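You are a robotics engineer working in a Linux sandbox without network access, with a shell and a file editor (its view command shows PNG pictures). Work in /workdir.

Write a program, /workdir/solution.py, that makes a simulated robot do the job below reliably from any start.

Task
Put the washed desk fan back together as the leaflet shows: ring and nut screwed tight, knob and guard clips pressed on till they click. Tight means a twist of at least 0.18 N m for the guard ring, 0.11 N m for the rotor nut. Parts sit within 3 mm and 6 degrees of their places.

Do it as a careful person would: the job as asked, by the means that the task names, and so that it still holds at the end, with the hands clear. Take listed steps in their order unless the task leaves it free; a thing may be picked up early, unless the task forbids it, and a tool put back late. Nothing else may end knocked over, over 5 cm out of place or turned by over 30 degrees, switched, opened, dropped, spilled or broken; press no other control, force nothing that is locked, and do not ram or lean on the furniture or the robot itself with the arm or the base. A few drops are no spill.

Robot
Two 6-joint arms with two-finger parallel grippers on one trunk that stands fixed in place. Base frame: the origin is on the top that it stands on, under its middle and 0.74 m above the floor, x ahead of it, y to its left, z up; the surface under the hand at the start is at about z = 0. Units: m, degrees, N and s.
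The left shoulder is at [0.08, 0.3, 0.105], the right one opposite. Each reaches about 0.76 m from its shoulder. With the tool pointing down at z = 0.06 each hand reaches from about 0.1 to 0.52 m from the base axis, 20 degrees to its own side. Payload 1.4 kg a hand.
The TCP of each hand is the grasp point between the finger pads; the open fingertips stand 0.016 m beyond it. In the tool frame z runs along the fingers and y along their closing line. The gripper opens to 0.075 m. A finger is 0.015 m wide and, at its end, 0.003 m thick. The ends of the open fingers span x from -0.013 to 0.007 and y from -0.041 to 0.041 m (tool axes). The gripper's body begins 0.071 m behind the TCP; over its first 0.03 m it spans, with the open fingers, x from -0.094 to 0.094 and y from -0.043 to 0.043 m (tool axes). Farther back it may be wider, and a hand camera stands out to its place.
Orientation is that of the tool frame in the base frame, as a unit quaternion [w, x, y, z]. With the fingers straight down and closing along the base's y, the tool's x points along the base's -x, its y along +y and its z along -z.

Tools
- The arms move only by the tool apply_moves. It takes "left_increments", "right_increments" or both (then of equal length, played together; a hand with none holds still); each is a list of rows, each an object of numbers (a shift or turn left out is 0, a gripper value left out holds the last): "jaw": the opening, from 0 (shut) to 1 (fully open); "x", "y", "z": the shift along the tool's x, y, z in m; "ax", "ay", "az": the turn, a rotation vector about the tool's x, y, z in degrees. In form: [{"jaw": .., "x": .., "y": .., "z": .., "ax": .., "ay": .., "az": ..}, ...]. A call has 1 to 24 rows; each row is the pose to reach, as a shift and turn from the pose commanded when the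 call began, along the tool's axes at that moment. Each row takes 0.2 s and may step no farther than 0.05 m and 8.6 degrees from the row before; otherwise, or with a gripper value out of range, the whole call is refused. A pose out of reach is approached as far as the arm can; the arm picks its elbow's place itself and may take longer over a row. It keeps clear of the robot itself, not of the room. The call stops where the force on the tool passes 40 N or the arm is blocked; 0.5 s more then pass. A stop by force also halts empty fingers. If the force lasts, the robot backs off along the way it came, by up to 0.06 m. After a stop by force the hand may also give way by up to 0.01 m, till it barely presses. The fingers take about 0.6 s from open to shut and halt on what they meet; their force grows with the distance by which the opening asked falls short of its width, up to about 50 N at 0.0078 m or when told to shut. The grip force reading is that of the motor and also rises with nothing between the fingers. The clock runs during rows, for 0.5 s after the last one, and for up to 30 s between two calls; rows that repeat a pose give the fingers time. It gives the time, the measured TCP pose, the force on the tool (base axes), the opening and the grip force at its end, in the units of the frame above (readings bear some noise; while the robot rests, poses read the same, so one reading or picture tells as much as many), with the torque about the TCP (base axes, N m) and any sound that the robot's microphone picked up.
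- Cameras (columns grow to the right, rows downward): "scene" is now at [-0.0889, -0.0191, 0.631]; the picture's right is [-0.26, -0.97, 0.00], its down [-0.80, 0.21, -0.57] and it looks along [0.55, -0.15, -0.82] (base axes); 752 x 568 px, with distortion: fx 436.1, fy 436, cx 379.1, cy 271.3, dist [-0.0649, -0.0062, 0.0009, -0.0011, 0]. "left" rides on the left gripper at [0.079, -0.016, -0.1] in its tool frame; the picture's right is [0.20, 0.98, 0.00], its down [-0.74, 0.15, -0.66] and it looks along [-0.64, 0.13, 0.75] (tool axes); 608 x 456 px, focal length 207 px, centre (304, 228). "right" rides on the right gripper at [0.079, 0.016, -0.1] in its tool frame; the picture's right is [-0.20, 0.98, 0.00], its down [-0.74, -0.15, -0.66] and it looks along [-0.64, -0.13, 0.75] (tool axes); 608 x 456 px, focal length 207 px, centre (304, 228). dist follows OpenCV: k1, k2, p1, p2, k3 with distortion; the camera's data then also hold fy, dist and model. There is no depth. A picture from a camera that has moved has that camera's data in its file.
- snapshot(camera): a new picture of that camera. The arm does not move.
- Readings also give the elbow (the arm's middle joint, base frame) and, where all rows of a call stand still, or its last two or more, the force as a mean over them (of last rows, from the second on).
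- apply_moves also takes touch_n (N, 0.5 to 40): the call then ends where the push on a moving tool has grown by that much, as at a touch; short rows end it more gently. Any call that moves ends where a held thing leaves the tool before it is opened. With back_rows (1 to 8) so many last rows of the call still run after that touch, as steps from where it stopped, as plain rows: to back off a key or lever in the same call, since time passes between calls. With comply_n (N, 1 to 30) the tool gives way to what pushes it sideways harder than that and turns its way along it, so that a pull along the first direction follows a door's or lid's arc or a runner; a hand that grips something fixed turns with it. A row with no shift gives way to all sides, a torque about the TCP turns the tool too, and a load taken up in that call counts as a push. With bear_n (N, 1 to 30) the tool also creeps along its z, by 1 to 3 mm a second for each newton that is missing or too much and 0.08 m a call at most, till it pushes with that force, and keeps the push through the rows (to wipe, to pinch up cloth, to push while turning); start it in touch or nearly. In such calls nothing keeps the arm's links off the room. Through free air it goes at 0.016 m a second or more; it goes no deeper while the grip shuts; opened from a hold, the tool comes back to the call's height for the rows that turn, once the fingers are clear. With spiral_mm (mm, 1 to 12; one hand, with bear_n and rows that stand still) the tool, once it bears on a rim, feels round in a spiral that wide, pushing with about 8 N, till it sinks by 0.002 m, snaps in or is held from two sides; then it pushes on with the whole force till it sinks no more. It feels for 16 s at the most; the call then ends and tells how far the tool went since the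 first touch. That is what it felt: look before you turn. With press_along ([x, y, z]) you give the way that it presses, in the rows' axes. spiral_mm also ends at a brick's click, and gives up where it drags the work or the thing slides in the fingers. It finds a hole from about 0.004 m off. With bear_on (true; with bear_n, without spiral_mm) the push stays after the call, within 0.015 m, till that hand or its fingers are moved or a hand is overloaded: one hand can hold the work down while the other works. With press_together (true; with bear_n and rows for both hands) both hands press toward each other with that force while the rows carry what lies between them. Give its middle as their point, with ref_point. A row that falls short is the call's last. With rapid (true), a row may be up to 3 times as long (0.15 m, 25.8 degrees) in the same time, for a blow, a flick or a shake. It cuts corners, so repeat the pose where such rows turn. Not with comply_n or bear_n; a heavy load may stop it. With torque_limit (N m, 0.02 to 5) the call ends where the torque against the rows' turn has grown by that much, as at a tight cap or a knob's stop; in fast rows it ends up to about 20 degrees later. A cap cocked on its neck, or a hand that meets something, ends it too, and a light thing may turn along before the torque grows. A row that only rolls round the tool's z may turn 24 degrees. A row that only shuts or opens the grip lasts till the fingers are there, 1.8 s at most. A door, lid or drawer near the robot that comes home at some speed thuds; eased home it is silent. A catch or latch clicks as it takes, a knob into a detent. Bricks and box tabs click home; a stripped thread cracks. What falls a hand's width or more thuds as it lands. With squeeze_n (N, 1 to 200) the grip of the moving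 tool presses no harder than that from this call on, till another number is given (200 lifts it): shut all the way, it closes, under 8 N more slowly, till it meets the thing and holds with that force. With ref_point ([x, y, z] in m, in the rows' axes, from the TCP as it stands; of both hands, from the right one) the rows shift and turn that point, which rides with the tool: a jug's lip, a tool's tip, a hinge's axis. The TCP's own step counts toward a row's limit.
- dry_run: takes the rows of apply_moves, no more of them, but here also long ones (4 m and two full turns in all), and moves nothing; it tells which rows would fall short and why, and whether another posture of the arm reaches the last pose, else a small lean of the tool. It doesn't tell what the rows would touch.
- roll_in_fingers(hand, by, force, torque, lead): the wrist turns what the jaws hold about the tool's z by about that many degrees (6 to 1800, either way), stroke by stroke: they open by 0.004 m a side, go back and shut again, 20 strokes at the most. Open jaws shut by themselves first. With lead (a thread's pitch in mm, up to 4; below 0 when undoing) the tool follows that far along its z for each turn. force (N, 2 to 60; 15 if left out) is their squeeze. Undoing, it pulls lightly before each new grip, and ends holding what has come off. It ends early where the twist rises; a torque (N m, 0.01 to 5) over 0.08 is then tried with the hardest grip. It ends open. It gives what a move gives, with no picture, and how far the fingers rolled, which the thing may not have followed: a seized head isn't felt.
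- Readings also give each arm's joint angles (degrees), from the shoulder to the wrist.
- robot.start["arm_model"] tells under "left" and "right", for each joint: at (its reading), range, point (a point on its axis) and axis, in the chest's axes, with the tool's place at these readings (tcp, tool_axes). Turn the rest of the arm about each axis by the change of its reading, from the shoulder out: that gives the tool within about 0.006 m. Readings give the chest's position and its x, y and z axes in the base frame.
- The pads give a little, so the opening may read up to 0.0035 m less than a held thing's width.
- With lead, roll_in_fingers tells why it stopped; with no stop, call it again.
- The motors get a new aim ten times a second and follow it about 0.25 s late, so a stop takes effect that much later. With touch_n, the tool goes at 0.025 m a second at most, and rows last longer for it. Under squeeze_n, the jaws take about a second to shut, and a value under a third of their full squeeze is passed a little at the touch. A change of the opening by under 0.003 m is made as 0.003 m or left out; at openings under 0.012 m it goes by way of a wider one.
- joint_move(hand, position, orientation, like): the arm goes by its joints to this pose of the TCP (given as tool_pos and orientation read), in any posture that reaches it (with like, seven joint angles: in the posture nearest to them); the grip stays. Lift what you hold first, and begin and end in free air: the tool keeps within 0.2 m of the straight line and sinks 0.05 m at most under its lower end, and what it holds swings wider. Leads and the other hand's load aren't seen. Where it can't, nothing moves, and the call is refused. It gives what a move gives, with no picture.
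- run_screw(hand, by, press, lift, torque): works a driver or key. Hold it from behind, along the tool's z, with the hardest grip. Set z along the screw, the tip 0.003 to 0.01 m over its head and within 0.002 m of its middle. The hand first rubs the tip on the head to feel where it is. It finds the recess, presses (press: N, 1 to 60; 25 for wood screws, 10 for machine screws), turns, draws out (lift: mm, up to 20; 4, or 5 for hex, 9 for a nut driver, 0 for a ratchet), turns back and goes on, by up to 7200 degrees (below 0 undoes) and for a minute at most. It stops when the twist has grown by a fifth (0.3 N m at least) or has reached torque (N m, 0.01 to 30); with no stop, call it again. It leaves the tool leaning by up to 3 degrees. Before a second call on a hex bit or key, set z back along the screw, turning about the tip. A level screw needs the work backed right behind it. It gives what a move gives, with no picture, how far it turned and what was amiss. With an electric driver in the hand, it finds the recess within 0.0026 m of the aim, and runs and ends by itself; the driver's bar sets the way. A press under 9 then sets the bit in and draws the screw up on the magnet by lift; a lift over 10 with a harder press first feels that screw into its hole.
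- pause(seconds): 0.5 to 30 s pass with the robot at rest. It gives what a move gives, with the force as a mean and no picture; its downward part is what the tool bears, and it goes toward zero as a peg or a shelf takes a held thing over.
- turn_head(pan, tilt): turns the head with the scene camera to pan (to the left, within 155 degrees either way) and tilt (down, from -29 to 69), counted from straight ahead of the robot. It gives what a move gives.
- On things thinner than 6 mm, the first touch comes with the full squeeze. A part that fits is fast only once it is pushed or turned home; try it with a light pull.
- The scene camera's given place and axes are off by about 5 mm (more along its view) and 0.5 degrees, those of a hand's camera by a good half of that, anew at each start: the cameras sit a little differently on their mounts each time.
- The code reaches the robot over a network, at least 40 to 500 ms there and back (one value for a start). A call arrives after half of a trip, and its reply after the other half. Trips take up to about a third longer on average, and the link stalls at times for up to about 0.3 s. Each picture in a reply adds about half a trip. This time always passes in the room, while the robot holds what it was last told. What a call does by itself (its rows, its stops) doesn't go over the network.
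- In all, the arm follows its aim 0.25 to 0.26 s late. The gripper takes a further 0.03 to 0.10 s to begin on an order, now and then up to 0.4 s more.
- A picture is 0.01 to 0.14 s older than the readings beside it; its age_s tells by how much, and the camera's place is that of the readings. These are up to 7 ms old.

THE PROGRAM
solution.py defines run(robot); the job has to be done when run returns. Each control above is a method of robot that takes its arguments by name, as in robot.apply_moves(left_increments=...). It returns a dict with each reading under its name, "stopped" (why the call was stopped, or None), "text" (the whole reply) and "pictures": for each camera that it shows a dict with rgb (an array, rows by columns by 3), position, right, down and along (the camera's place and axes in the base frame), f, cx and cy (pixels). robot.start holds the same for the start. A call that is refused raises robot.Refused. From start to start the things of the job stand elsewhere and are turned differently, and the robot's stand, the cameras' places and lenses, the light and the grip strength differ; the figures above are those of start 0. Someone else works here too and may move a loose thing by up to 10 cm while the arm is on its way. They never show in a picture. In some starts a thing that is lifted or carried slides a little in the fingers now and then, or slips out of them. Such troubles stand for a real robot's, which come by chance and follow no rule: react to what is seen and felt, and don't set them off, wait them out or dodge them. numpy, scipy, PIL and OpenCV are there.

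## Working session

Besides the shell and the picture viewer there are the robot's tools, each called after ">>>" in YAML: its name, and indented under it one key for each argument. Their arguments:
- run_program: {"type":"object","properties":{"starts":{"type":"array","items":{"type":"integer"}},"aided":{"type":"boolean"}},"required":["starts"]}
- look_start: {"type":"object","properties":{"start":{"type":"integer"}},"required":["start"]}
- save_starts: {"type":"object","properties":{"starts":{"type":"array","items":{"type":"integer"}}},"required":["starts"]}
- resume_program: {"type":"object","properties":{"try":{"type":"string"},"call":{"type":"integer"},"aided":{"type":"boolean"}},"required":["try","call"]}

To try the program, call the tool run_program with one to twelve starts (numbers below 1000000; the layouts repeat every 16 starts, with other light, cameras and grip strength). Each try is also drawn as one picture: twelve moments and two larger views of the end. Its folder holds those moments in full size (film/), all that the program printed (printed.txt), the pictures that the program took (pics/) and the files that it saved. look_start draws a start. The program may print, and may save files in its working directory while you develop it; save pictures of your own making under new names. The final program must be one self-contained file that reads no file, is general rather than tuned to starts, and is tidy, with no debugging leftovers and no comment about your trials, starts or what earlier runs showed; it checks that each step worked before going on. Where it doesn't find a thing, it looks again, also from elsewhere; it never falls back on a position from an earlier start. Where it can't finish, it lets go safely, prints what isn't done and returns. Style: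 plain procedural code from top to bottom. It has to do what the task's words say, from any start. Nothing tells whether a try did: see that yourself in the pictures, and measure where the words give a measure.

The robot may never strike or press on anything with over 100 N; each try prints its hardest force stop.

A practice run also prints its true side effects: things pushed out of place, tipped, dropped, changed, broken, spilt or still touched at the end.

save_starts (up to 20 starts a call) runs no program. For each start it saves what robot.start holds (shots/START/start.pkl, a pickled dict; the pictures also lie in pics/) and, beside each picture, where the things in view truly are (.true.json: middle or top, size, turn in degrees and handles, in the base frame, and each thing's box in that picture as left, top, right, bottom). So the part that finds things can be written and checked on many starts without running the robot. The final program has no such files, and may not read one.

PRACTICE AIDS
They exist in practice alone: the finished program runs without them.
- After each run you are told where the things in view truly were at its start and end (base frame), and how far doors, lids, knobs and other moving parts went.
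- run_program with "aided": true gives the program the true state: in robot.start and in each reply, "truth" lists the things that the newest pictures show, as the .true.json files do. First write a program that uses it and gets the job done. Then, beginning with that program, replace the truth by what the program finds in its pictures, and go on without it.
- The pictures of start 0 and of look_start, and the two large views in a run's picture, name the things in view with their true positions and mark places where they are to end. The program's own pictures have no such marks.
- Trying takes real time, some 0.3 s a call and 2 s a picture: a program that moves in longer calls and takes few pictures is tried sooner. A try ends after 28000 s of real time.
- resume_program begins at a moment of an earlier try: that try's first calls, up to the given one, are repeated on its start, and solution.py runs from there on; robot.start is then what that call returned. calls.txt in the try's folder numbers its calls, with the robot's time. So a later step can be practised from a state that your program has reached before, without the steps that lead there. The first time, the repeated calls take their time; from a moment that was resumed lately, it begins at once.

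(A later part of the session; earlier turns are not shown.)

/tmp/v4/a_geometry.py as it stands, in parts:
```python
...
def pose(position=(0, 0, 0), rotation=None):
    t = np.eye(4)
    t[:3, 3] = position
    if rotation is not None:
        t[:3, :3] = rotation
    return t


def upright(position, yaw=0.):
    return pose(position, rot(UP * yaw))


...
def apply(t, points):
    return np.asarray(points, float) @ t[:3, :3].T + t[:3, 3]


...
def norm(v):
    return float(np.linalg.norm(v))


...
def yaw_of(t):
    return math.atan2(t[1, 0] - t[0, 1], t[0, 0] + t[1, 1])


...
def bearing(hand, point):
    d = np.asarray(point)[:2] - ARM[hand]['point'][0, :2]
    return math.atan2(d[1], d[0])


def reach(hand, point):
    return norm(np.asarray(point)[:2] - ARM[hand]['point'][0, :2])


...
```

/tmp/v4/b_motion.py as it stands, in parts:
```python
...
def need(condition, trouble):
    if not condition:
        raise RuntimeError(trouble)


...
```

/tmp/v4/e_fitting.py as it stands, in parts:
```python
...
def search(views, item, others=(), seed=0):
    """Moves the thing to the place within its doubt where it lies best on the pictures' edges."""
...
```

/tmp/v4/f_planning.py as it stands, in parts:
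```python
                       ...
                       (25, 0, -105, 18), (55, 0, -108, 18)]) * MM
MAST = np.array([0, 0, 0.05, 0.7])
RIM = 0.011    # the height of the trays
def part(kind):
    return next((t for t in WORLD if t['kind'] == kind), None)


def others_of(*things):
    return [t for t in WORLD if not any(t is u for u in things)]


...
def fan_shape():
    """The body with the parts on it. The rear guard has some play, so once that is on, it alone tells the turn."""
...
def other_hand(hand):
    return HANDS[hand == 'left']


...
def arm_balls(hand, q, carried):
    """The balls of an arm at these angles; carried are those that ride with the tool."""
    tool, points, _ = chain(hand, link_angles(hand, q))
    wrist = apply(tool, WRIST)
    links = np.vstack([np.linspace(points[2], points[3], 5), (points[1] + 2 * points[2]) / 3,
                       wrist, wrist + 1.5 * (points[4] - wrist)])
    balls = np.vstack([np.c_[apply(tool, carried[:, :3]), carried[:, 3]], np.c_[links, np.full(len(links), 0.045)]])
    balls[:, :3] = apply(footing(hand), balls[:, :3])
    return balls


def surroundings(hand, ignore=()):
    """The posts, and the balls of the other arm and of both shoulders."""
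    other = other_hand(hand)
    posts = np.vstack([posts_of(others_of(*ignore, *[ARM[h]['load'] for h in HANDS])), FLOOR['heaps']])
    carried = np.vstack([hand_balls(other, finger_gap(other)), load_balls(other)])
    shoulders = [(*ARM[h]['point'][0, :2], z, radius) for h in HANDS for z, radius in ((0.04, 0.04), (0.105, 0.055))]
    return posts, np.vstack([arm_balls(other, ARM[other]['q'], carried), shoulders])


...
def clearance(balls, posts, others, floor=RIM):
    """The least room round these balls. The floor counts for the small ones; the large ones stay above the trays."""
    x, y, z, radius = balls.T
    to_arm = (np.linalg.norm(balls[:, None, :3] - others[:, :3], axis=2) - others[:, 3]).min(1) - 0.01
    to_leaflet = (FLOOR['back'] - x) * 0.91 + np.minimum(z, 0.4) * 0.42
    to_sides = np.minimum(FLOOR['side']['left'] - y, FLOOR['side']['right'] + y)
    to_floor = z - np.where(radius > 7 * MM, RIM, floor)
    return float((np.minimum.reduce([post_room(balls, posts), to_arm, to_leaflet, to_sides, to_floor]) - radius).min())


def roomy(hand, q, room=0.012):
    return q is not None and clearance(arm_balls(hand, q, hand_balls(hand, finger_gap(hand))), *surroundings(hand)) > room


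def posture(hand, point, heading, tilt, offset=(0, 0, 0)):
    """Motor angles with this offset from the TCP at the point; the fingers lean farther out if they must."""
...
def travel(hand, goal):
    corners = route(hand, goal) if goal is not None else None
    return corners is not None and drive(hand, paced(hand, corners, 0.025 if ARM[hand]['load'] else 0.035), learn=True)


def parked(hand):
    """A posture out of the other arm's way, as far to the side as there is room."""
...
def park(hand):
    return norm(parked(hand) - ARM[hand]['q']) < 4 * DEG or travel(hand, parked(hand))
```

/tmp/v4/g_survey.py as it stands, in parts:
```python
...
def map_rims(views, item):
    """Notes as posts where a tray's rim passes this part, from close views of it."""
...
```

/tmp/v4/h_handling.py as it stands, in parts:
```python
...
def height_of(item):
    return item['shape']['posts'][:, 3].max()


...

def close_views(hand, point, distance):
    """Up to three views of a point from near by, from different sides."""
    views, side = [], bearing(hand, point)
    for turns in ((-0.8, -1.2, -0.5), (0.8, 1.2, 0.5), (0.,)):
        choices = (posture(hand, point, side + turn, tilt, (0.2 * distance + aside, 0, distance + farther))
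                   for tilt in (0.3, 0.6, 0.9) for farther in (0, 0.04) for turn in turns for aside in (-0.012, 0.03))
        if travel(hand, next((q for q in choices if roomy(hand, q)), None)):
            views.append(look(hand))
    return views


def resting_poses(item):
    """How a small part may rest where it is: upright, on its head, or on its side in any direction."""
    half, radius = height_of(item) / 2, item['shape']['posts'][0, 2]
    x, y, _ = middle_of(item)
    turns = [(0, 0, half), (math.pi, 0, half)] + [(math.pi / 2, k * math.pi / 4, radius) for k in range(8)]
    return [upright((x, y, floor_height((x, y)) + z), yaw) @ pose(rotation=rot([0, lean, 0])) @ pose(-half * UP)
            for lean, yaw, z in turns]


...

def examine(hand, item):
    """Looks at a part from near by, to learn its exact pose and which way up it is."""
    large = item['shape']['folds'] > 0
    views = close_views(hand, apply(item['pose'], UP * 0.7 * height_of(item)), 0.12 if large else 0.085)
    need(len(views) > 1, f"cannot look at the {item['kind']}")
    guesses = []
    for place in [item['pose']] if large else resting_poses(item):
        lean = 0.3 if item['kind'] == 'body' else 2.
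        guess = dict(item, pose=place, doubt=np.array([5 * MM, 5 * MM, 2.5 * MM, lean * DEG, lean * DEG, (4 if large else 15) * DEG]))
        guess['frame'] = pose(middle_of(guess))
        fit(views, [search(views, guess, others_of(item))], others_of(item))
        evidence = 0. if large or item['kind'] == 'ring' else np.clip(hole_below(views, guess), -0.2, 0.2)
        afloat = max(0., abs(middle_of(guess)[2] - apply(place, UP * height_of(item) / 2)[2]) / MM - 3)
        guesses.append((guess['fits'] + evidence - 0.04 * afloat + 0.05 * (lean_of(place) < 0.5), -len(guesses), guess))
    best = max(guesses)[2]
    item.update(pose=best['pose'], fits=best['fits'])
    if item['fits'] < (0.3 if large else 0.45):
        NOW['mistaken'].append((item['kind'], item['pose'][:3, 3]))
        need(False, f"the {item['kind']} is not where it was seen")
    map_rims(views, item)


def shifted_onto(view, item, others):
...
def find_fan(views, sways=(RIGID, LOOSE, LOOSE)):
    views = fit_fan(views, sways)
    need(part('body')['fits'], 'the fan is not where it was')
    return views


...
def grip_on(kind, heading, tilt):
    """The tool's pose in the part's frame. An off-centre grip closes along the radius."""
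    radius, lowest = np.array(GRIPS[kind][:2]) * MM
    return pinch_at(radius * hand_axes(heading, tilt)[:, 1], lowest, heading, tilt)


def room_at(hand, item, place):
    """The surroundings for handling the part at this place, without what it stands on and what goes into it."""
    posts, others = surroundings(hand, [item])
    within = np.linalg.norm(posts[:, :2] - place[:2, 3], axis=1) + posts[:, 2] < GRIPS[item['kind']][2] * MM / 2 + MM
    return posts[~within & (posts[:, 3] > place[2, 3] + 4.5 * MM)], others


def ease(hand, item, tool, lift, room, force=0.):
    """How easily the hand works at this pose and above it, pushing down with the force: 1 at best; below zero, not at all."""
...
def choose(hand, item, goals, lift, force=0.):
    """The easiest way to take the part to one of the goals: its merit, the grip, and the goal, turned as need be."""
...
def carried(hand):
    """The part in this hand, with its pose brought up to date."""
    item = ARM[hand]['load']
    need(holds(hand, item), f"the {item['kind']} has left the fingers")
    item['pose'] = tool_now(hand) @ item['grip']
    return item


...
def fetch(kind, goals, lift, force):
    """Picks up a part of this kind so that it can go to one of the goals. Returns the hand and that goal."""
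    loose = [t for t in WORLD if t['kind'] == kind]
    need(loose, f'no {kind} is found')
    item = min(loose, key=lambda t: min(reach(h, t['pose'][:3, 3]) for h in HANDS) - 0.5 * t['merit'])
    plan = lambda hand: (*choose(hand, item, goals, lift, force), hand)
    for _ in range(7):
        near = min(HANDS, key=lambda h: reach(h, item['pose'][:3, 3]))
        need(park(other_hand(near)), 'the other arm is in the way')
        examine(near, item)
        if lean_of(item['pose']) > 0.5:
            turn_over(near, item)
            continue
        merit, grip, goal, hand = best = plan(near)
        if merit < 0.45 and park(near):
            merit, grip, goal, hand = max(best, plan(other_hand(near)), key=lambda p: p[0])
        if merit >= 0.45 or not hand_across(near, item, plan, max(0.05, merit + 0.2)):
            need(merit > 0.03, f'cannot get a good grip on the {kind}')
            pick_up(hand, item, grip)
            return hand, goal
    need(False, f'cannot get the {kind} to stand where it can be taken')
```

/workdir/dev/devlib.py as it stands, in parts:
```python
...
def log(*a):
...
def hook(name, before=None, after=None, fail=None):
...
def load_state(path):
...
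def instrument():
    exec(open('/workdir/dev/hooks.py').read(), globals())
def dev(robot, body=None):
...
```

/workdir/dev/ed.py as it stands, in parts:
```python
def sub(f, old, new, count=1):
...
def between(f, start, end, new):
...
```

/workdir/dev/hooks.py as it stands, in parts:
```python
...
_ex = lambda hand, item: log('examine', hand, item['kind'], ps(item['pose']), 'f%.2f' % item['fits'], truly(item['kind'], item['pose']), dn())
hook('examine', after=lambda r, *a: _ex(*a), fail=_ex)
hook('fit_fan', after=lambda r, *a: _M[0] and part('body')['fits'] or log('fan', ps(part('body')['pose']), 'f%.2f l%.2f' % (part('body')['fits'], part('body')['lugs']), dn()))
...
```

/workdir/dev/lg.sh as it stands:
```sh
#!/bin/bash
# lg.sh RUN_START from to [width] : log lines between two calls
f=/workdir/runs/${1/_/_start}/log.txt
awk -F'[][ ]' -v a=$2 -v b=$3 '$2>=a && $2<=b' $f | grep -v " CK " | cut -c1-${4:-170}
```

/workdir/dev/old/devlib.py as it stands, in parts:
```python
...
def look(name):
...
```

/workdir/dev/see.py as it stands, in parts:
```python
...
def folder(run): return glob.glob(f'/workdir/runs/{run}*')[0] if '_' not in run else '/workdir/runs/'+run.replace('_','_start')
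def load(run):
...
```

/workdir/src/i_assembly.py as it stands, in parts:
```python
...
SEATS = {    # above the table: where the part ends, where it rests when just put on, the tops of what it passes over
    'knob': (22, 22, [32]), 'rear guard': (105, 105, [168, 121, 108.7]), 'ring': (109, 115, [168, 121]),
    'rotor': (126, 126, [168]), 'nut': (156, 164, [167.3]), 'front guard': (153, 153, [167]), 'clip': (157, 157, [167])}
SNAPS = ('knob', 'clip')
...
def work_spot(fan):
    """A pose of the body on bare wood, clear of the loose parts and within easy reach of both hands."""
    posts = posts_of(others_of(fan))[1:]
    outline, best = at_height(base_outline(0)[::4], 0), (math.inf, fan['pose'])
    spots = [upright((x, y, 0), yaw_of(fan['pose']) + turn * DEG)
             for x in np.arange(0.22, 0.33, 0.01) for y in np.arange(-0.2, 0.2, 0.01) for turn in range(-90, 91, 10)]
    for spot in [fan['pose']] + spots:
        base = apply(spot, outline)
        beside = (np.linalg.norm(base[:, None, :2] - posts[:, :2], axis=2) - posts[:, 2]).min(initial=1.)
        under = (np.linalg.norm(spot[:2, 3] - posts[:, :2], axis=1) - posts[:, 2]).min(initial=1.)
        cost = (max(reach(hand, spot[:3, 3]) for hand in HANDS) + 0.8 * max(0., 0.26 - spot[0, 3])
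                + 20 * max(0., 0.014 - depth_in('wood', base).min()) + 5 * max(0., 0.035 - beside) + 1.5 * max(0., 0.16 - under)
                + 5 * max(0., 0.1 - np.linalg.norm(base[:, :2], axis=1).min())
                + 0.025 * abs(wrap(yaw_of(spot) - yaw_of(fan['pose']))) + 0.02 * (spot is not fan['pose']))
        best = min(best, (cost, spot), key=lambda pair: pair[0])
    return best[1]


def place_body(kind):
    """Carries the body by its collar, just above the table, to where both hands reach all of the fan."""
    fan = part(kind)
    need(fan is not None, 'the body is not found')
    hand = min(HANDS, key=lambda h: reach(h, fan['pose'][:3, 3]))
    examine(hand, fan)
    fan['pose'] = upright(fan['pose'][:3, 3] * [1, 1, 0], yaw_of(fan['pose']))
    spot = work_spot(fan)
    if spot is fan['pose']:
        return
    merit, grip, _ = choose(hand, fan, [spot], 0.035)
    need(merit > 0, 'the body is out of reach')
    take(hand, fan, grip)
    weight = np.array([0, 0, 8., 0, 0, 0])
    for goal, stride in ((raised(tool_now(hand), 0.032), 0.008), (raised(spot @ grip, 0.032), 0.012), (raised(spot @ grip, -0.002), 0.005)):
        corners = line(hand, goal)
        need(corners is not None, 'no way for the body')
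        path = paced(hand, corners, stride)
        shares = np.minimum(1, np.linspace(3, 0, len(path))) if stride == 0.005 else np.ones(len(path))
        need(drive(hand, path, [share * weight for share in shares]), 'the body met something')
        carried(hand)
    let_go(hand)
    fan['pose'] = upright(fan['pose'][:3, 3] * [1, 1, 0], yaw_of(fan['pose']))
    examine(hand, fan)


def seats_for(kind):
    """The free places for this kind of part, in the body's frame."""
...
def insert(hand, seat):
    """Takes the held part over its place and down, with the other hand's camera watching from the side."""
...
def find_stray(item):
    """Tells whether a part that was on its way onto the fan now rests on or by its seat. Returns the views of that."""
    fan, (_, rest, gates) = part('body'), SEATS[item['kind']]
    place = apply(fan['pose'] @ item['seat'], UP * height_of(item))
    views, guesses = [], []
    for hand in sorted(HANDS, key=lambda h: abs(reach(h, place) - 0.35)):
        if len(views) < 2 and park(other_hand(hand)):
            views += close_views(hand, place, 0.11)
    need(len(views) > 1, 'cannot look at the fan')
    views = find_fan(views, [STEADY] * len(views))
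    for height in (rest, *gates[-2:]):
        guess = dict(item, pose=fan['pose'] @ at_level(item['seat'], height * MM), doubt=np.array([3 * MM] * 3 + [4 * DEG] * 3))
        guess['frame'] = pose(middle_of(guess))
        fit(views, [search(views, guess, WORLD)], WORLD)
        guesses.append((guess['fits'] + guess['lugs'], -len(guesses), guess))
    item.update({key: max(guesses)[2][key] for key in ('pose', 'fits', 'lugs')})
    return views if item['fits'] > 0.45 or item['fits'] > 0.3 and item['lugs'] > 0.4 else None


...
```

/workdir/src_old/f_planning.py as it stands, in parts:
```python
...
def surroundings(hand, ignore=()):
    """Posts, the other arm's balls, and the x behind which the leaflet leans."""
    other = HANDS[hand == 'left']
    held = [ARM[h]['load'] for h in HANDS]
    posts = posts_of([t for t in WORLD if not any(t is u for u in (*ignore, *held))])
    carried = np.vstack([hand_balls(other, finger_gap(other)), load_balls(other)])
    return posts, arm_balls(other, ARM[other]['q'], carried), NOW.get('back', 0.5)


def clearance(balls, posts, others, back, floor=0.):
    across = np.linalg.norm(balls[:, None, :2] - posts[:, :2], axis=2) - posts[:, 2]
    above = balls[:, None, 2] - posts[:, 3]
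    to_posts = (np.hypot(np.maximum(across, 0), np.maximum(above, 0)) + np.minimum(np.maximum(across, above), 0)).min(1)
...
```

```bash
cd /workdir && grep -h "leant\|blocked" runs/04[578]*/log.txt | cut -c1-250 | head -30; ls runs/048_start176/film
```

```text
[646 1264]   >> apply_moves None the right forearm leant on something, up to 5 N
[647 1269]   >> apply_moves None the right forearm leant on something, up to 12 N
[648 1271]   >> apply_moves None the right forearm leant on something, up to 13 N
[649 1272]   >> apply_moves None the right forearm leant on something, up to 16 N
[650 1273]   >> apply_moves None the right forearm leant on something, up to 16 N
[651 1275]   >> apply_moves None the right forearm leant on something, up to 13 N
[652 1276]   >> apply_moves None the right forearm leant on something, up to 9 N
[653 1277]   >> apply_moves None the right forearm leant on something, up to 7 N
[654 1278]   >> apply_moves None the right forearm leant on something, up to 6 N
[873 1630]   >> apply_moves stopped in row 3 (right hand): the arm was blocked; the commanded pose is now the measured one stopped in row 3 (right hand): the arm was blocked; the commanded pose is now the measured one
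[204 391]   >> apply_moves None the right upper arm leant on something, up to 9 N
[206 396]   >> apply_moves None the right upper arm leant on something, up to 16 N
[208 401]   >> apply_moves None the right upper arm leant on something, up to 15 N
[198 404]   >> apply_moves None the right upper arm leant on something, up to 15 N
[200 410]   >> apply_moves stopped in row 4 (right hand): the arm was blocked (upper arm on something outside); the commanded pose is now the measured one the right upper arm leant on something, up to 18 N|stopped in row 4 (right hand): the arm was b
[204 419]   >> apply_moves stopped in row 6 (right hand): the arm was blocked (upper arm on something outside); the commanded pose is now the measured one the right upper arm leant on something, up to 23 N|stopped in row 6 (right hand): the arm was b
[205 421]   >> apply_moves None the right upper arm leant on something, up to 6 N
[206 422]   >> apply_moves None the right upper arm leant on something, up to 4 N
[209 426]   >> apply_moves stopped in row 6 (right hand): the arm was blocked (upper arm on something outside); the commanded pose is now the measured one the right upper arm leant on something, up to 19 N|stopped in row 6 (right hand): the arm was b
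[210 428]   >> apply_moves None the right upper arm leant on something, up to 4 N
[229 470]   >> apply_moves None the right upper arm leant on something, up to 12 N
[231 476]   >> apply_moves None the right upper arm leant on something, up to 12 N
[234 484]   >> apply_moves stopped in row 7 (right hand): the arm was blocked (upper arm on something outside); the commanded pose is now the measured one the right upper arm leant on something, up to 38 N|stopped in row 7 (right hand): the arm was b
[239 492]   >> apply_moves stopped in row 5 (right hand): the arm was blocked (upper arm on something outside); the commanded pose is now the measured one the right upper arm leant on something, up to 25 N|stopped in row 5 (right hand): the arm was b
[240 493]   >> apply_moves None the right upper arm leant on something, up to 11 N
[259 536]   >> apply_moves stopped in row 21 (right hand): the arm was blocked (upper arm on something outside); the commanded pose is now the measured one the right upper arm leant on something, up to 38 N|stopped in row 21 (right hand): the arm was
[260 541]   >> apply_moves None the right upper arm leant on something, up to 6 N
[263 548]   >> apply_moves None the right upper arm leant on something, up to 14 N
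[265 551]   >> apply_moves None the right upper arm leant on something, up to 16 N
[266 554]   >> apply_moves None the right upper arm leant on something, up to 13 N
00_0s.png
01_53s.png
02_133s.png
03_215s.png
04_426s.png
05_615s.png
06_842s.png
07_1047s.png
08_1441s.png
09_1790s.png
10_2120s.png
11_2257s.png
```

```bash
cd /workdir && cat > /tmp/e1.py <<'EOF'
import sys; sys.path.insert(0,'/workdir/dev')
from ed import sub, between
sub('f_planning.py', """MAST = np.array""", """LINK = 0.045   # the radius of an arm's links
MAST = np.array""")
sub('f_planning.py', """    links = np.vstack([np.linspace(points[2], points[3], 5), (points[1] + 2 * points[2]) / 3,
                       wrist, wrist + 1.5 * (points[4] - wrist)])
    balls = np.vstack([np.c_[apply(tool, carried[:, :3]), carried[:, 3]], np.c_[links, np.full(len(links), 0.045)]])
""", """    links = np.vstack([np.linspace(points[1], points[2], 8)[2:-1], np.linspace(points[2], points[3], 6),
                       wrist, wrist + 1.5 * (points[4] - wrist)])
    balls = np.vstack([np.c_[apply(tool, carried[:, :3]), carried[:, 3]], np.c_[links, np.full(len(links), LINK)]])
""")
sub('f_planning.py', """    \"\"\"The posts, and the balls of the other arm and of both shoulders.\"\"\"""", """    \"\"\"The posts, and the balls of the other arm.\"\"\"""")
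sub('f_planning.py', """    shoulders = [(*ARM[h]['point'][0, :2], z, radius) for h in HANDS for z, radius in ((0.04, 0.04), (0.105, 0.055))]
    return posts, np.vstack([arm_balls(other, ARM[other]['q'], carried), shoulders])
""", """    return posts, arm_balls(other, ARM[other]['q'], carried)


def ball_room(balls, others):
    return (np.linalg.norm(balls[:, None, :3] - others[:, :3], axis=2) - others[:, 3]).min(1)
""")
sub('f_planning.py', """    to_arm = (np.linalg.norm(balls[:, None, :3] - others[:, :3], axis=2) - others[:, 3]).min(1) - 0.01
""", """    shoulders = np.array([(*ARM[h]['point'][0, :2], *rest) for h in HANDS for rest in ((0.04, 0.04), (0.105, 0.055))])
    to_arm = np.minimum(ball_room(balls, others), np.where(radius < LINK, ball_room(balls, shoulders), 1.)) - 0.01
""")
between('h_handling.py', "def close_views(", "def resting_poses(", '''def close_views(point, distance, handy=0.):
    """Two or three views of a point from near by, from different sides, and the hand that took them:
    by choice the one whose reach to it is nearer to the handy one."""
    for hand in sorted(HANDS, key=lambda h: abs(reach(h, point) - handy)):
        views, side = [], bearing(hand, point)
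        need(park(other_hand(hand)), 'the other arm is in the way')
        for turns in ((-0.8, -1.2, -0.5), (0.8, 1.2, 0.5), (0.,)):
            choices = (posture(hand, point, side + turn, tilt, (0.2 * distance + aside, 0, distance + farther))
                       for tilt in (0.3, 0.6, 0.9) for farther in (0, 0.04) for turn in turns for aside in (-0.012, 0.03))
            if travel(hand, next((q for q in choices if roomy(hand, q)), None)):
                views.append(look(hand))
        if len(views) > 1:
            return views, hand
    need(False, 'cannot get a close look')


''')
sub('h_handling.py', """def examine(hand, item):
    \"\"\"Looks at a part from near by, to learn its exact pose and which way up it is.\"\"\"""", """def examine(item):
    \"\"\"Looks at a part from near by, to learn its exact pose and which way up it is. Returns the hand that looked.\"\"\"""")
sub('h_handling.py', """    views = close_views(hand, apply(item['pose'], UP * 0.7 * height_of(item)), 0.12 if large else 0.085)
    need(len(views) > 1, f"cannot look at the {item['kind']}")
""", """    views, hand = close_views(apply(item['pose'], UP * 0.7 * height_of(item)), 0.12 if large else 0.085)
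""")
sub('h_handling.py', """    map_rims(views, item)
""", """    map_rims(views, item)
    return hand
""")
sub('h_handling.py', """        near = min(HANDS, key=lambda h: reach(h, item['pose'][:3, 3]))
        need(park(other_hand(near)), 'the other arm is in the way')
        examine(near, item)
""", """        near = examine(item)
""")
sub('i_assembly.py', """    hand = min(HANDS, key=lambda h: reach(h, fan['pose'][:3, 3]))
    examine(hand, fan)
""", """    hand = examine(fan)
""")
sub('i_assembly.py', """    examine(hand, fan)
""", """    examine(fan)
""")
sub('i_assembly.py', """    views, guesses = [], []
    for hand in sorted(HANDS, key=lambda h: abs(reach(h, place) - 0.35)):
        if len(views) < 2 and park(other_hand(hand)):
            views += close_views(hand, place, 0.11)
    need(len(views) > 1, 'cannot look at the fan')
    views = find_fan(views, [STEADY] * len(views))
""", """    views, guesses = find_fan(close_views(place, 0.11, 0.35)[0], [STEADY] * 3), []
""")
s=open('/workdir/dev/hooks.py').read()
s=s.replace("hook('examine', after=lambda r, *a: _ex(*a), fail=_ex)","hook('examine', after=_ex, fail=lambda item: _ex('-', item))")
open('/workdir/dev/hooks.py','w').write(s)
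EOF
python /tmp/e1.py; python dev/lint.py | grep -v "unused local"; cat > dev/t_pins.py <<'EOF'
# best ease for a clip at each pin, for fans at several places
import sys; sys.path.insert(0,'/workdir/dev')
from see import *
import devlib
run='048_176'; S,D,R=load(run); load_state(folder(run)+'/ck_827.pkl')
NOW['reply']=[r for cc,n,r in R if cc<=827 and 'left_tool_pos' in r][-1]
FITTED[:]=[t for t in FITTED if t['kind']!='clip']; fan=part('body'); fan['shape']=fan_shape(); it=part('clip'); WORLD[:]=[fan,it]
FLOOR['side'].update(left=0.58,right=0.7); FLOOR['heaps']=FLOOR['heaps'][:0]
for h in HANDS: ARM[h]['q']=parked(h)
def best(hand,goal):
    if not 0.1<reach(hand,goal[:3,3])<0.62: return -1
    room=room_at(hand,it,goal); b=bearing(hand,goal[:3,3])
    return max(ease(hand,it,pose(goal[:3,3])@grip_on('clip',b+a*DEG,t*DEG),0.03,room,24) for t in (12,24,36,44) for a in range(-100,101,20))
for y in map(float,sys.argv[1:]):
  for x in (0.24,0.27,0.30,0.33):
    for yaw in (0,25,45,65):
        fan['pose']=upright((x,y,0),yaw*DEG); out=[]
        for s in seats_for('clip'):
            g=fan['pose']@s; out.append(np.r_[g[:2,3],[reach(h,g[:3,3]) for h in HANDS],[best(h,g) for h in HANDS]])
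        print(x,y,yaw,*np.round(np.ravel(out),3),flush=True)
EOF
(OMP_NUM_THREADS=1 python dev/t_pins.py -0.2 -0.16 -0.12 > /tmp/p1.txt & OMP_NUM_THREADS=1 python dev/t_pins.py -0.08 -0.04 0 -0.18 > /tmp/p2.txt; wait); python - <<'EOF'
import numpy as np
A=np.vstack([np.loadtxt(f) for f in ('/tmp/p1.txt','/tmp/p2.txt')]); P=A[:,3:].reshape(-1,4,6)
print('min over pins of the better hand; columns x=.24,.27,.30,.33 x yaw 0,25,45,65')
for y in sorted(set(A[:,1])): print('%5.2f'%y, ' '.join(('%4.1f'%v)+(' |' if k%4==3 else '') for k,v in enumerate(P[A[:,1]==y][:,:,4:].max(2).min(1))))
Q=P.reshape(-1,6); r=np.r_[Q[:,2],Q[:,3]]; m=np.r_[Q[:,4],Q[:,5]]
for a in np.arange(0.1,0.62,0.02): s=m[(r>=a)&(r<a+0.02)]; print('%.2f'%a,len(s),np.percentile(s,[0,20,50,100]).round(2) if len(s) else '',end=' ; ')
EOF
```

```text
unused {'blade'}
twice set()
2280 lines; longest 140
min over pins of the better hand; columns x=.24,.27,.30,.33 x yaw 0,25,45,65
-0.20 -1.0 -0.1 -0.1 -0.4 |  0.3  0.4  0.2  0.0 |  0.5  0.4  0.3  0.3 |  0.3  0.3  0.3  0.3 |
-0.18 -0.4 -0.1  0.1 -0.3 |  0.5  0.5  0.3  0.2 |  0.4  0.5  0.4  0.2 |  0.4  0.4  0.4  0.2 |
-0.16 -0.4 -0.0  0.2 -0.1 |  0.5  0.5  0.4  0.2 |  0.4  0.5  0.5  0.2 |  0.4  0.5  0.5  0.2 |
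-0.12  0.4  0.1  0.4  0.4 |  0.4  0.4  0.3  0.3 |  0.4  0.5  0.4  0.3 |  0.4  0.5  0.4  0.3 |
-0.08  0.3  0.3  0.4  0.5 |  0.3  0.3  0.5  0.5 |  0.3  0.4  0.4  0.4 |  0.4  0.4  0.4  0.4 |
-0.04  0.2  0.3  0.1  0.4 |  0.2  0.3  0.3  0.5 |  0.2  0.3  0.5  0.5 |  0.1  0.3  0.2  0.2 |
 0.00  0.4  0.3  0.1  0.3 |  0.3  0.4  0.1  0.4 |  0.2  0.2  0.1  0.1 |  0.2  0.0  0.1  0.0 |
0.10 4 [-1. -1. -1. -1.] ; 0.12 4 [-1.   -1.   -1.   -0.21] ; 0.14 13 [-0.11 -0.04  0.36  0.79] ; 0.16 16 [0.09 0.37 0.62 0.93] ; 0.18 18 [0.16 0.34 0.65 0.92] ; 0.20 27 [0.15 0.26 0.61 0.92] ; 0.22 22 [0.11 0.34 0.66 0.95] ; 0.24 32 [0.18 0.37 0.64 0.95] ; 0.26 38 [0.   0.34 0.53 0.95] ; 0.28 39 [0.22 0.46 0.65 0.89] ; 0.30 63 [0.03 0.28 0.57 0.95] ; 0.32 42 [0.16 0.41 0.53 0.94] ; 0.34 51 [0.   0.35 0.49 0.92] ; 0.36 49 [0.21 0.35 0.48 0.94] ; 0.38 53 [-0.13  0.17  0.46  0.94] ; 0.40 49 [0.08 0.32 0.42 0.97] ; 0.42 54 [-0.11  0.14  0.47  0.97] ; 0.44 54 [-0.04  0.1   0.4   0.94] ; 0.46 44 [-0.06  0.01  0.11  0.95] ; 0.48 41 [-0.13  0.    0.1   0.8 ] ; 0.50 32 [-0.29 -0.11  0.01  0.58] ; 0.52 28 [-0.67 -0.41 -0.18  0.33] ; 0.54 26 [-0.51 -0.42 -0.37  0.02] ; 0.56 22 [-1.   -1.   -0.43  0.  ] ; 0.58 25 [-1. -1. -1. -1.] ; 0.60 22 [-1. -1. -1. -1.] ; 
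```

```bash
cd /workdir && cat > /tmp/e1.py <<'EOF'
import sys; sys.path.insert(0,'/workdir/dev')
from ed import sub, between
sub('i_assembly.py', """        cost = (max(reach(hand, spot[:3, 3]) for hand in HANDS) + 0.8 * max(0., 0.26 - spot[0, 3])
""", """        near, far = sorted(reach(hand, spot[:3, 3]) for hand in HANDS)
        cost = (far + 4 * max(0., 0.255 - near) + 0.8 * max(0., 0.26 - spot[0, 3])
""")
EOF
python /tmp/e1.py; cat > dev/t_spot.py <<'EOF'
# the work spot for the logged runs, and the merits of all picks with the fan there
import sys,re; sys.path.insert(0,'/workdir/dev')
from see import *
import devlib
for run in sys.argv[1:]:
    S,D,R=load(run); L=open(folder(run)+'/log.txt').read(); c=int(re.search(r'\[(\d+) \d+\] ===== place_body',L)[1]); load_state(folder(run)+'/ck_%d.pkl'%c)
    NOW['reply']=[r for cc,n,r in R if cc<=c and 'left_tool_pos' in r][-1]; FLOOR['rims']=np.zeros((0,4))
    for h in HANDS: ARM[h]['q']=parked(h)
    fan=part('body'); fan['pose']=devlib.work_spot(fan); out=[]
    for kind in ('knob','rear guard','ring','rotor','nut','front guard','clip','clip','clip','clip'):
        loose=[t for t in WORLD if t['kind']==kind]
        if not loose: out.append('%s?'%kind); continue
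        it=min(loose,key=lambda t:min(reach(h,t['pose'][:3,3]) for h in HANDS)-0.5*t['merit']); seat,rest,gates=SEATS[kind]
        it['pose'][2,3]+=0.002
        P=[]
        for h in sorted(HANDS,key=lambda h:reach(h,it['pose'][:3,3])):
            P.append((*devlib.choose(h,it,[fan['pose']@s for s in seats_for(kind)],(gates[0]-seat+20)*MM,24 if kind in SNAPS else 8),h))
            if P[0][0]>0.45: break
        m,g,goal,h=max(P,key=lambda p:p[0]); out.append('%s%.2f'%(h[0],m) if m>0 else '--')
        it['seat']=inv(fan['pose'])@goal if m>0 else seats_for(kind)[0]; WORLD[:]=others_of(it); FITTED.append(it); fan['shape']=fan_shape()
    print(run,int(run[4:])%16,'(%.0f %.0f %.0f)'%(*fan['pose'][:2,3]*1e3,yaw_of(fan['pose'])/DEG),'was',re.search(r'spot \((\S+ \S+)',L)[1],*out,flush=True)
EOF
(OMP_NUM_THREADS=1 python dev/t_spot.py 048_176 047_161 047_162 048_163 048_164 048_165 048_166 045_167 > /tmp/p1.txt 2>&1 & OMP_NUM_THREADS=1 python dev/t_spot.py 048_168 048_169 045_170 048_171 047_172 047_173 045_158 047_175 > /tmp/p2.txt 2>&1; wait); cat /tmp/p1.txt /tmp/p2.txt
```

```text
048_176 0 (290 -180 50) was 260.0 -190.0 r0.81 l0.77 r0.97 r0.96 l0.74 r0.96 r0.77 r0.63 r0.62 r0.35
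047_161 1 (260 -30 170) was 260.0 -30.0 l0.95 l0.88 l0.92 r0.91 l0.90 r0.94 l0.76 r0.68 r0.51 r0.41
047_162 2 (250 -100 10) was 250.0 -100.0 l0.88 l0.84 l0.88 r0.98 l0.88 r0.95 l0.56 l0.53 r0.71 r0.54
048_163 3 (260 0 180) was 260.0 0.0 l0.94 l0.88 l0.95 r0.92 l0.95 r0.91 r0.74 l0.76 r0.39 r0.29
048_164 4 (260 140 0) was 260.0 150.0 l0.92 l0.93 l0.99 r0.81 l0.99 r0.79 r0.69 l0.67 l0.64 --
048_165 5 (260 140 -170) was 260.0 150.0 l0.99 l0.93 l0.99 r0.80 l0.99 r0.78 r0.72 l0.64 l0.62 l0.20
048_166 6 (250 -70 0) was 250.0 -70.0 l0.90 l0.86 l0.91 r0.95 l0.91 r0.93 l0.73 r0.71 r0.55 r0.22
045_167 7 (260 140 180) was 260.0 160.0 l0.98 l0.95 l0.99 r0.81 l0.99 r0.79 r0.71 l0.67 l0.64 l0.09
048_168 8 (270 -40 180) was 270.0 -40.0 l0.91 l0.86 l0.92 r0.91 l0.90 r0.94 l0.74 r0.77 r0.54 r0.35
048_169 9 (260 0 -170) was 260.0 0.0 l0.93 l0.89 l0.93 r0.91 l0.93 r0.90 l0.72 r0.77 r0.39 r0.19
045_170 10 (330 -130 -170) was 330.0 -130.0 r0.98 l0.77 r0.89 r0.94 l0.77 r0.92 l0.68 r0.76 r0.54 r0.51
048_171 11 (260 -70 0) was 260.0 -70.0 l0.90 l0.85 l0.89 r0.95 l0.89 r0.93 l0.73 r0.71 l0.39 r0.22
047_172 12 (260 -30 180) was 260.0 -30.0 l0.95 l0.88 l0.94 r0.94 l0.94 r0.92 l0.75 r0.77 r0.47 r0.29
047_173 13 (260 140 180) was 260.0 140.0 l0.98 l0.93 l0.99 r0.82 l0.99 r0.80 r0.48 l0.66 l0.64 l0.27
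045_158 14 (260 140 180) was 260.0 140.0 l0.98 l0.96 l0.99 r0.81 l0.99 r0.80 r0.58 l0.67 l0.64 l0.39
047_175 15 (260 -40 0) was 260.0 -40.0 l0.91 l0.85 l0.91 r0.93 l0.90 r0.92 l0.75 r0.75 r0.47 r0.29
```

```bash
cd /workdir && for s in 164 168 171; do for c in $(grep "TROUBLE the clip does not click" runs/048_start$s/log.txt | sed 's/^\[\([0-9]*\) .*/\1/'); do echo "--- $s $c"; dev/lg.sh 048_$s $((c-22)) $((c+45)) 175 | grep -v "line_up\|found\| fan (\|press [0-9][0-9]* [0-9][0-9]* True.* z" | head -9; done; done | sed 's/dgrip \[[^]]*\]//'
```

```text
--- 164 612
[591 1151]   load clip f0.72  rel (-69.3 69.1 180.6 | 0.2 -0.4 20.6) w0.73 fan f0.76 l0.77 ERR -0.9 -0.2 -0.9 tilt 1 d332
[597 1159]   load clip f0.74  rel (-77.4 72.5 174.6 | 0.3 -1.3 20.9) w0.80 fan f0.77 l0.74 ERR -1.8 -0.3 0.1 tilt 1 d337
[598 1163]   dip 13.1 True [-2.1, -1.1, -1.2]
[600 1163]   load clip f0.75  rel (-73.1 72.0 158.5 | 4.7 11.2 20.6) w0.54 fan f0.76 l0.79 ERR -2.0 0.1 -0.2 tilt 8 d347
[612 1180] TROUBLE the clip does not click
[654 1254] no travel right None
--- 168 676
[655 1366] watch left True dist 248
[657 1366]   load clip f0.91  rel (-73.4 -73.8 176.7 | 0.2 0.6 -40.3) w0.79 fan f0.62 l0.60 ERR 1.7 -2.0 -0.8 tilt 1 d382
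[663 1372]   load clip f0.81  rel (-68.6 -71.0 172.8 | 1.0 -0.8 -39.0) w0.68 fan f0.55 l0.51 ERR 2.6 -1.8 -0.7 tilt 1 d387
[664 1376]   dip 12.1 True [-3.0, -2.5, -2.1]
[666 1376]   load clip f0.67  rel (-69.6 -72.1 163.7 | 1.8 -1.0 -38.7) w0.44 fan f0.69 l0.34 ERR 3.5 -1.7 0.2 tilt 1 d397
[672 1384]   >> apply_moves None right hand out of reach, approached as far as the arm can: row 2 (row 2: joint 4 at its end (1 is at the shoulder); short by 0.003 m and 2.0 d
[674 1386]   >> apply_moves None right hand out of reach, approached as far as the arm can: row 3 (row 3: joint 4 at its end (1 is at the shoulder); short by 0.004 m and 2.0 d
[675 1388]   press 18 21 False [-5.2, -5.9, -4.6] z 181.5
[676 1390] TROUBLE the clip does not click
--- 171 741
[720 1470]   load clip f0.92  rel (69.6 -73.4 170.8 | -1.1 -0.1 -1.1) w0.68 fan f0.65 l0.68 ERR -0.9 -0.1 -0.7 tilt 2 d465
[726 1476]   load clip f0.90  rel (69.6 -71.9 172.1 | 1.1 -1.2 -1.7) w0.60 fan f0.60 l0.66 ERR -0.4 -0.9 -1.4 tilt 1 d474
[727 1481]   dip 10.8 True [-1.6, -1.6, 0.6]
[729 1481]   load clip f0.50  rel (70.9 -70.9 163.6 | 0.4 0.4 -1.6) w0.44 fan f0.65 l0.69 ERR -0.9 -0.6 -1.9 tilt 2 d484
[741 1499] TROUBLE the clip does not click
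--- 171 808
[788 1587] stray True clip (67.5 -69.5 159.7 | -3.0 -10.2 0.7) f0.55 l0.35 d494
[789 1593] choose left clip none
[789 1593] choose right clip merit 0.05 tilt 30 aside -64 -44 pinch [-0.    0.   11.69]
[796 1606] take right clip f0.56 gap 12.9 grip err [-0.15  0.    0.3 ] d495
[808 1622] TROUBLE the clip does not click
--- 171 874
[854 1704] stray True clip (67.4 -69.1 160.2 | -2.0 -10.9 19.8) f0.57 l0.35 d505
[855 1711] choose left clip none
[855 1711] choose right clip merit 0.10 tilt 30 aside -65 -44 pinch [ 0.   -0.   11.69]
[862 1724] take right clip f0.50 gap 13.2 grip err [0.37 0.   0.53] d506
[874 1740] TROUBLE the clip does not click
[877 1745] put_down right 7 (316.3 -551.1 6.4 | -0.4 -0.7 -0.4)
[882 1756]   dip 4.0 True [-1.4, 1.6, 0.9]
[909 1805] examine right clip (320.3 -557.9 6.0 | -2.0 0.7 9.4) f0.93 T(322 -559 5 | tilt 0 yaw 22) d520
[909 1805] choose right clip merit 0.36 tilt 21 aside 4 -54 pinch [-0.    0.   11.69]
--- 171 1027
[1009 2020]   load clip f0.91  rel (70.5 -70.5 172.0 | 0.3 -2.4 8.5) w0.64 fan f0.73 l0.49 ERR -0.6 -0.5 -0.6 tilt 2 d641
[1010 2024]   dip 10.0 True [-1.6, -0.5, 1.5]
[1012 2024]   load clip f0.80  rel (71.2 -69.8 165.6 | 3.3 1.6 8.6) w0.64 fan f0.75 l0.61 ERR -0.4 -1.1 0.0 tilt 1 d651
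[1015 2027]   load clip f0.74  rel (70.6 -70.1 164.9 | 3.3 1.8 8.6) w0.60 fan f0.74 l0.57 ERR -0.0 -1.6 -0.6 tilt 1 d661
[1027 2045] TROUBLE the clip does not click
```

```bash
cd /workdir && f() { dev/lg.sh $1 $2 $3 200 | grep -v "line_up\|found\| fan (" | sed 's/dgrip \[[^]]*\]//; s/ True / /' | cut -c1-150; }; f 048_164 600 690; echo; f 048_171 729 745; f 048_171 788 812;  f 048_171 1015 1092
```

```text
[600 1163]   load clip f0.75  rel (-73.1 72.0 158.5 | 4.7 11.2 20.6) w0.54 fan f0.76 l0.79 ERR -2.0 0.1 -0.2 tilt 8 d347
[601 1166]   press 3 6 [-0.9, -1.2, 4.3] z 179.7
[602 1167]   press 6 9 [-0.5, 0.8, 6.9] z 178.5
[603 1168]   press 9 12 [-2.0, -1.0, 9.7] z 178.0
[604 1170]   press 12 15 [-2.5, 1.1, 11.9] z 177.7
[605 1171]   press 15 18 [-2.1, 1.2, 15.4] z 177.4
[606 1172]   press 18 21 [-3.5, 0.1, 17.6] z 177.0
[607 1173]   press 21 24 [-2.4, 2.3, 19.1] z 175.9
[608 1174]   press 24 27 [-4.0, 2.1, 23.8] z 174.7
[609 1176]   press 27 30 [-5.7, 2.1, 27.2] z 174.3
[610 1177]   press 30 33 [-4.8, 3.1, 28.6] z 173.9
[611 1178]   press 33 36 [-5.7, 2.3, 33.7] z 173.8
[612 1180]   press 0 0 [0.4, 2.4, 4.9] z 179.8
[612 1180] TROUBLE the clip does not click
[654 1254] no travel right None
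[659 1267] stray clip (-72.4 70.6 159.4 | 2.8 -0.8 16.3) f0.95 l0.35 d357
[661 1275] choose left clip merit 0.65 tilt 31 aside -21 -18 pinch [-0.   -0.   12.27]
[661 1275] choose right clip none
[668 1288] take left clip f0.92 gap 13.5 grip err [ 0.18 -0.    0.3 ] d358
[669 1289]   press 3 6 [-0.3, -0.9, 4.8] z 179.5
[670 1290]   press 6 9 [-1.2, -0.6, 7.1] z 178.8
[671 1292]   press 9 12 [-1.1, 2.0, 11.5] z 178.5
[672 1292]   >> apply_moves None heard: snap
[672 1293]   press 12 15 [-0.5, 2.0, 15.4] z 177.1
[673 1294]   press 15 0 [2.2, 3.6, 3.8] z 179.7
[676 1299] ===== mount clip
[682 1311]   rim at 20
[682 1311] examine left clip (236.2 548.1 4.3 | 1.3 -1.2 -11.5) f0.94 T(245 544 5 | tilt 0 yaw -123) d368
[682 1311] choose left clip merit 0.70 tilt 14 aside -16 -4 pinch [ 0.    0.   11.12]

[729 1481]   load clip f0.50  rel (70.9 -70.9 163.6 | 0.4 0.4 -1.6) w0.44 fan f0.65 l0.69 ERR -0.9 -0.6 -1.9 tilt 2 d484
[730 1484]   press 3 6 [2.4, 1.2, 7.6] z 186.6
[731 1486]   press 6 9 [1.5, 0.1, 8.1] z 186.3
[732 1487]   press 9 12 [0.0, -2.4, 9.4] z 186.0
[733 1488]   press 12 15 [1.9, -3.6, 14.2] z 185.8
[734 1490]   press 15 18 [2.9, -1.6, 17.5] z 185.4
[735 1491]   press 18 21 [4.0, -2.8, 18.9] z 185.1
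[736 1492]   press 21 24 [2.7, -2.9, 20.8] z 183.4
[737 1493]   press 24 27 [2.7, -3.9, 21.1] z 176.2
[738 1495]   press 27 30 [4.3, -2.3, 27.9] z 175.1
[739 1496]   press 30 33 [3.8, -2.8, 31.9] z 174.7
[740 1497]   press 33 36 [3.9, -3.6, 34.2] z 174.5
[741 1499]   press 0 0 [0.0, -3.0, 1.3] z 181.4
[741 1499] TROUBLE the clip does not click
[788 1587] stray clip (67.5 -69.5 159.7 | -3.0 -10.2 0.7) f0.55 l0.35 d494
[789 1593] choose left clip none
[789 1593] choose right clip merit 0.05 tilt 30 aside -64 -44 pinch [-0.    0.   11.69]
[796 1606] take right clip f0.56 gap 12.9 grip err [-0.15  0.    0.3 ] d495
[797 1607]   press 3 6 [1.7, -0.6, 6.6] z 179.6
[798 1609]   press 6 9 [1.0, -0.7, 7.7] z 179.2
[799 1610]   press 9 12 [3.0, -1.1, 13.7] z 179.0
[800 1611]   press 12 15 [2.6, -1.2, 15.0] z 178.6
[801 1612]   press 15 18 [0.7, -4.1, 16.0] z 178.2
[802 1614]   press 18 21 [2.4, -2.9, 19.3] z 176.8
[803 1615]   press 21 24 [3.6, -2.5, 21.2] z 173.4
[804 1616]   press 24 27 [2.9, -3.3, 24.9] z 172.9
[805 1618]   press 27 30 [1.6, -3.4, 26.7] z 172.4
[806 1619]   press 30 33 [3.9, -3.9, 31.4] z 172.2
[807 1620]   press 33 36 [5.5, -3.6, 36.4] z 171.8
[808 1622]   press 0 0 [0.5, -2.9, 0.9] z 179.2
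[808 1622] TROUBLE the clip does not click
[1015 2027]   load clip f0.74  rel (70.6 -70.1 164.9 | 3.3 1.8 8.6) w0.60 fan f0.74 l0.57 ERR -0.0 -1.6 -0.6 tilt 1 d661
[1016 2031]   press 3 6 [1.8, -0.3, 4.5] z 186.4
[1017 2032]   press 6 9 [0.6, -2.0, 6.2] z 186.2
[1018 2033]   press 9 12 [1.5, -1.2, 10.6] z 185.8
[1019 2035]   press 12 15 [3.0, -1.8, 14.1] z 185.4
[1020 2036]   press 15 18 [1.4, -1.2, 16.3] z 185.3
[1021 2037]   press 18 21 [3.7, -2.0, 19.7] z 185.0
[1022 2038]   press 21 24 [2.0, -2.3, 20.3] z 182.7
[1023 2040]   press 24 27 [2.7, -4.2, 23.3] z 180.0
[1024 2041]   press 27 30 [2.9, -5.2, 26.4] z 179.7
[1025 2042]   press 30 33 [3.1, -5.3, 27.5] z 173.1
[1026 2044]   press 33 36 [2.6, -7.4, 31.0] z 172.5
[1027 2045]   press 0 0 [-2.2, -3.7, 1.0] z 179.0
[1027 2045] TROUBLE the clip does not click
[1076 2136] stray clip (70.7 -72.1 158.5 | -1.0 -0.8 4.2) f0.81 l0.35 d671
[1077 2142] choose left clip none
[1077 2142] choose right clip merit 0.16 tilt 33 aside -59 -64 pinch [-0.    0.   12.27]
[1085 2156] take right clip f0.69 gap 13.3 grip err [-0.28  0.    0.13] d672
[1086 2158]   press 3 6 [1.5, 1.7, 5.8] z 178.4
[1087 2159]   press 6 9 [-0.7, -1.0, 7.2] z 178.1
[1088 2160]   press 9 12 [1.3, -1.7, 10.7] z 177.8
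[1089 2162]   press 12 15 [1.3, -1.9, 13.9] z 177.4
[1090 2162]   >> apply_moves None heard: snap
[1090 2163]   press 15 18 [0.6, -3.0, 15.0] z 176.4
[1091 2164]   press 18 0 [-1.9, -3.2, 0.5] z 177.9
```

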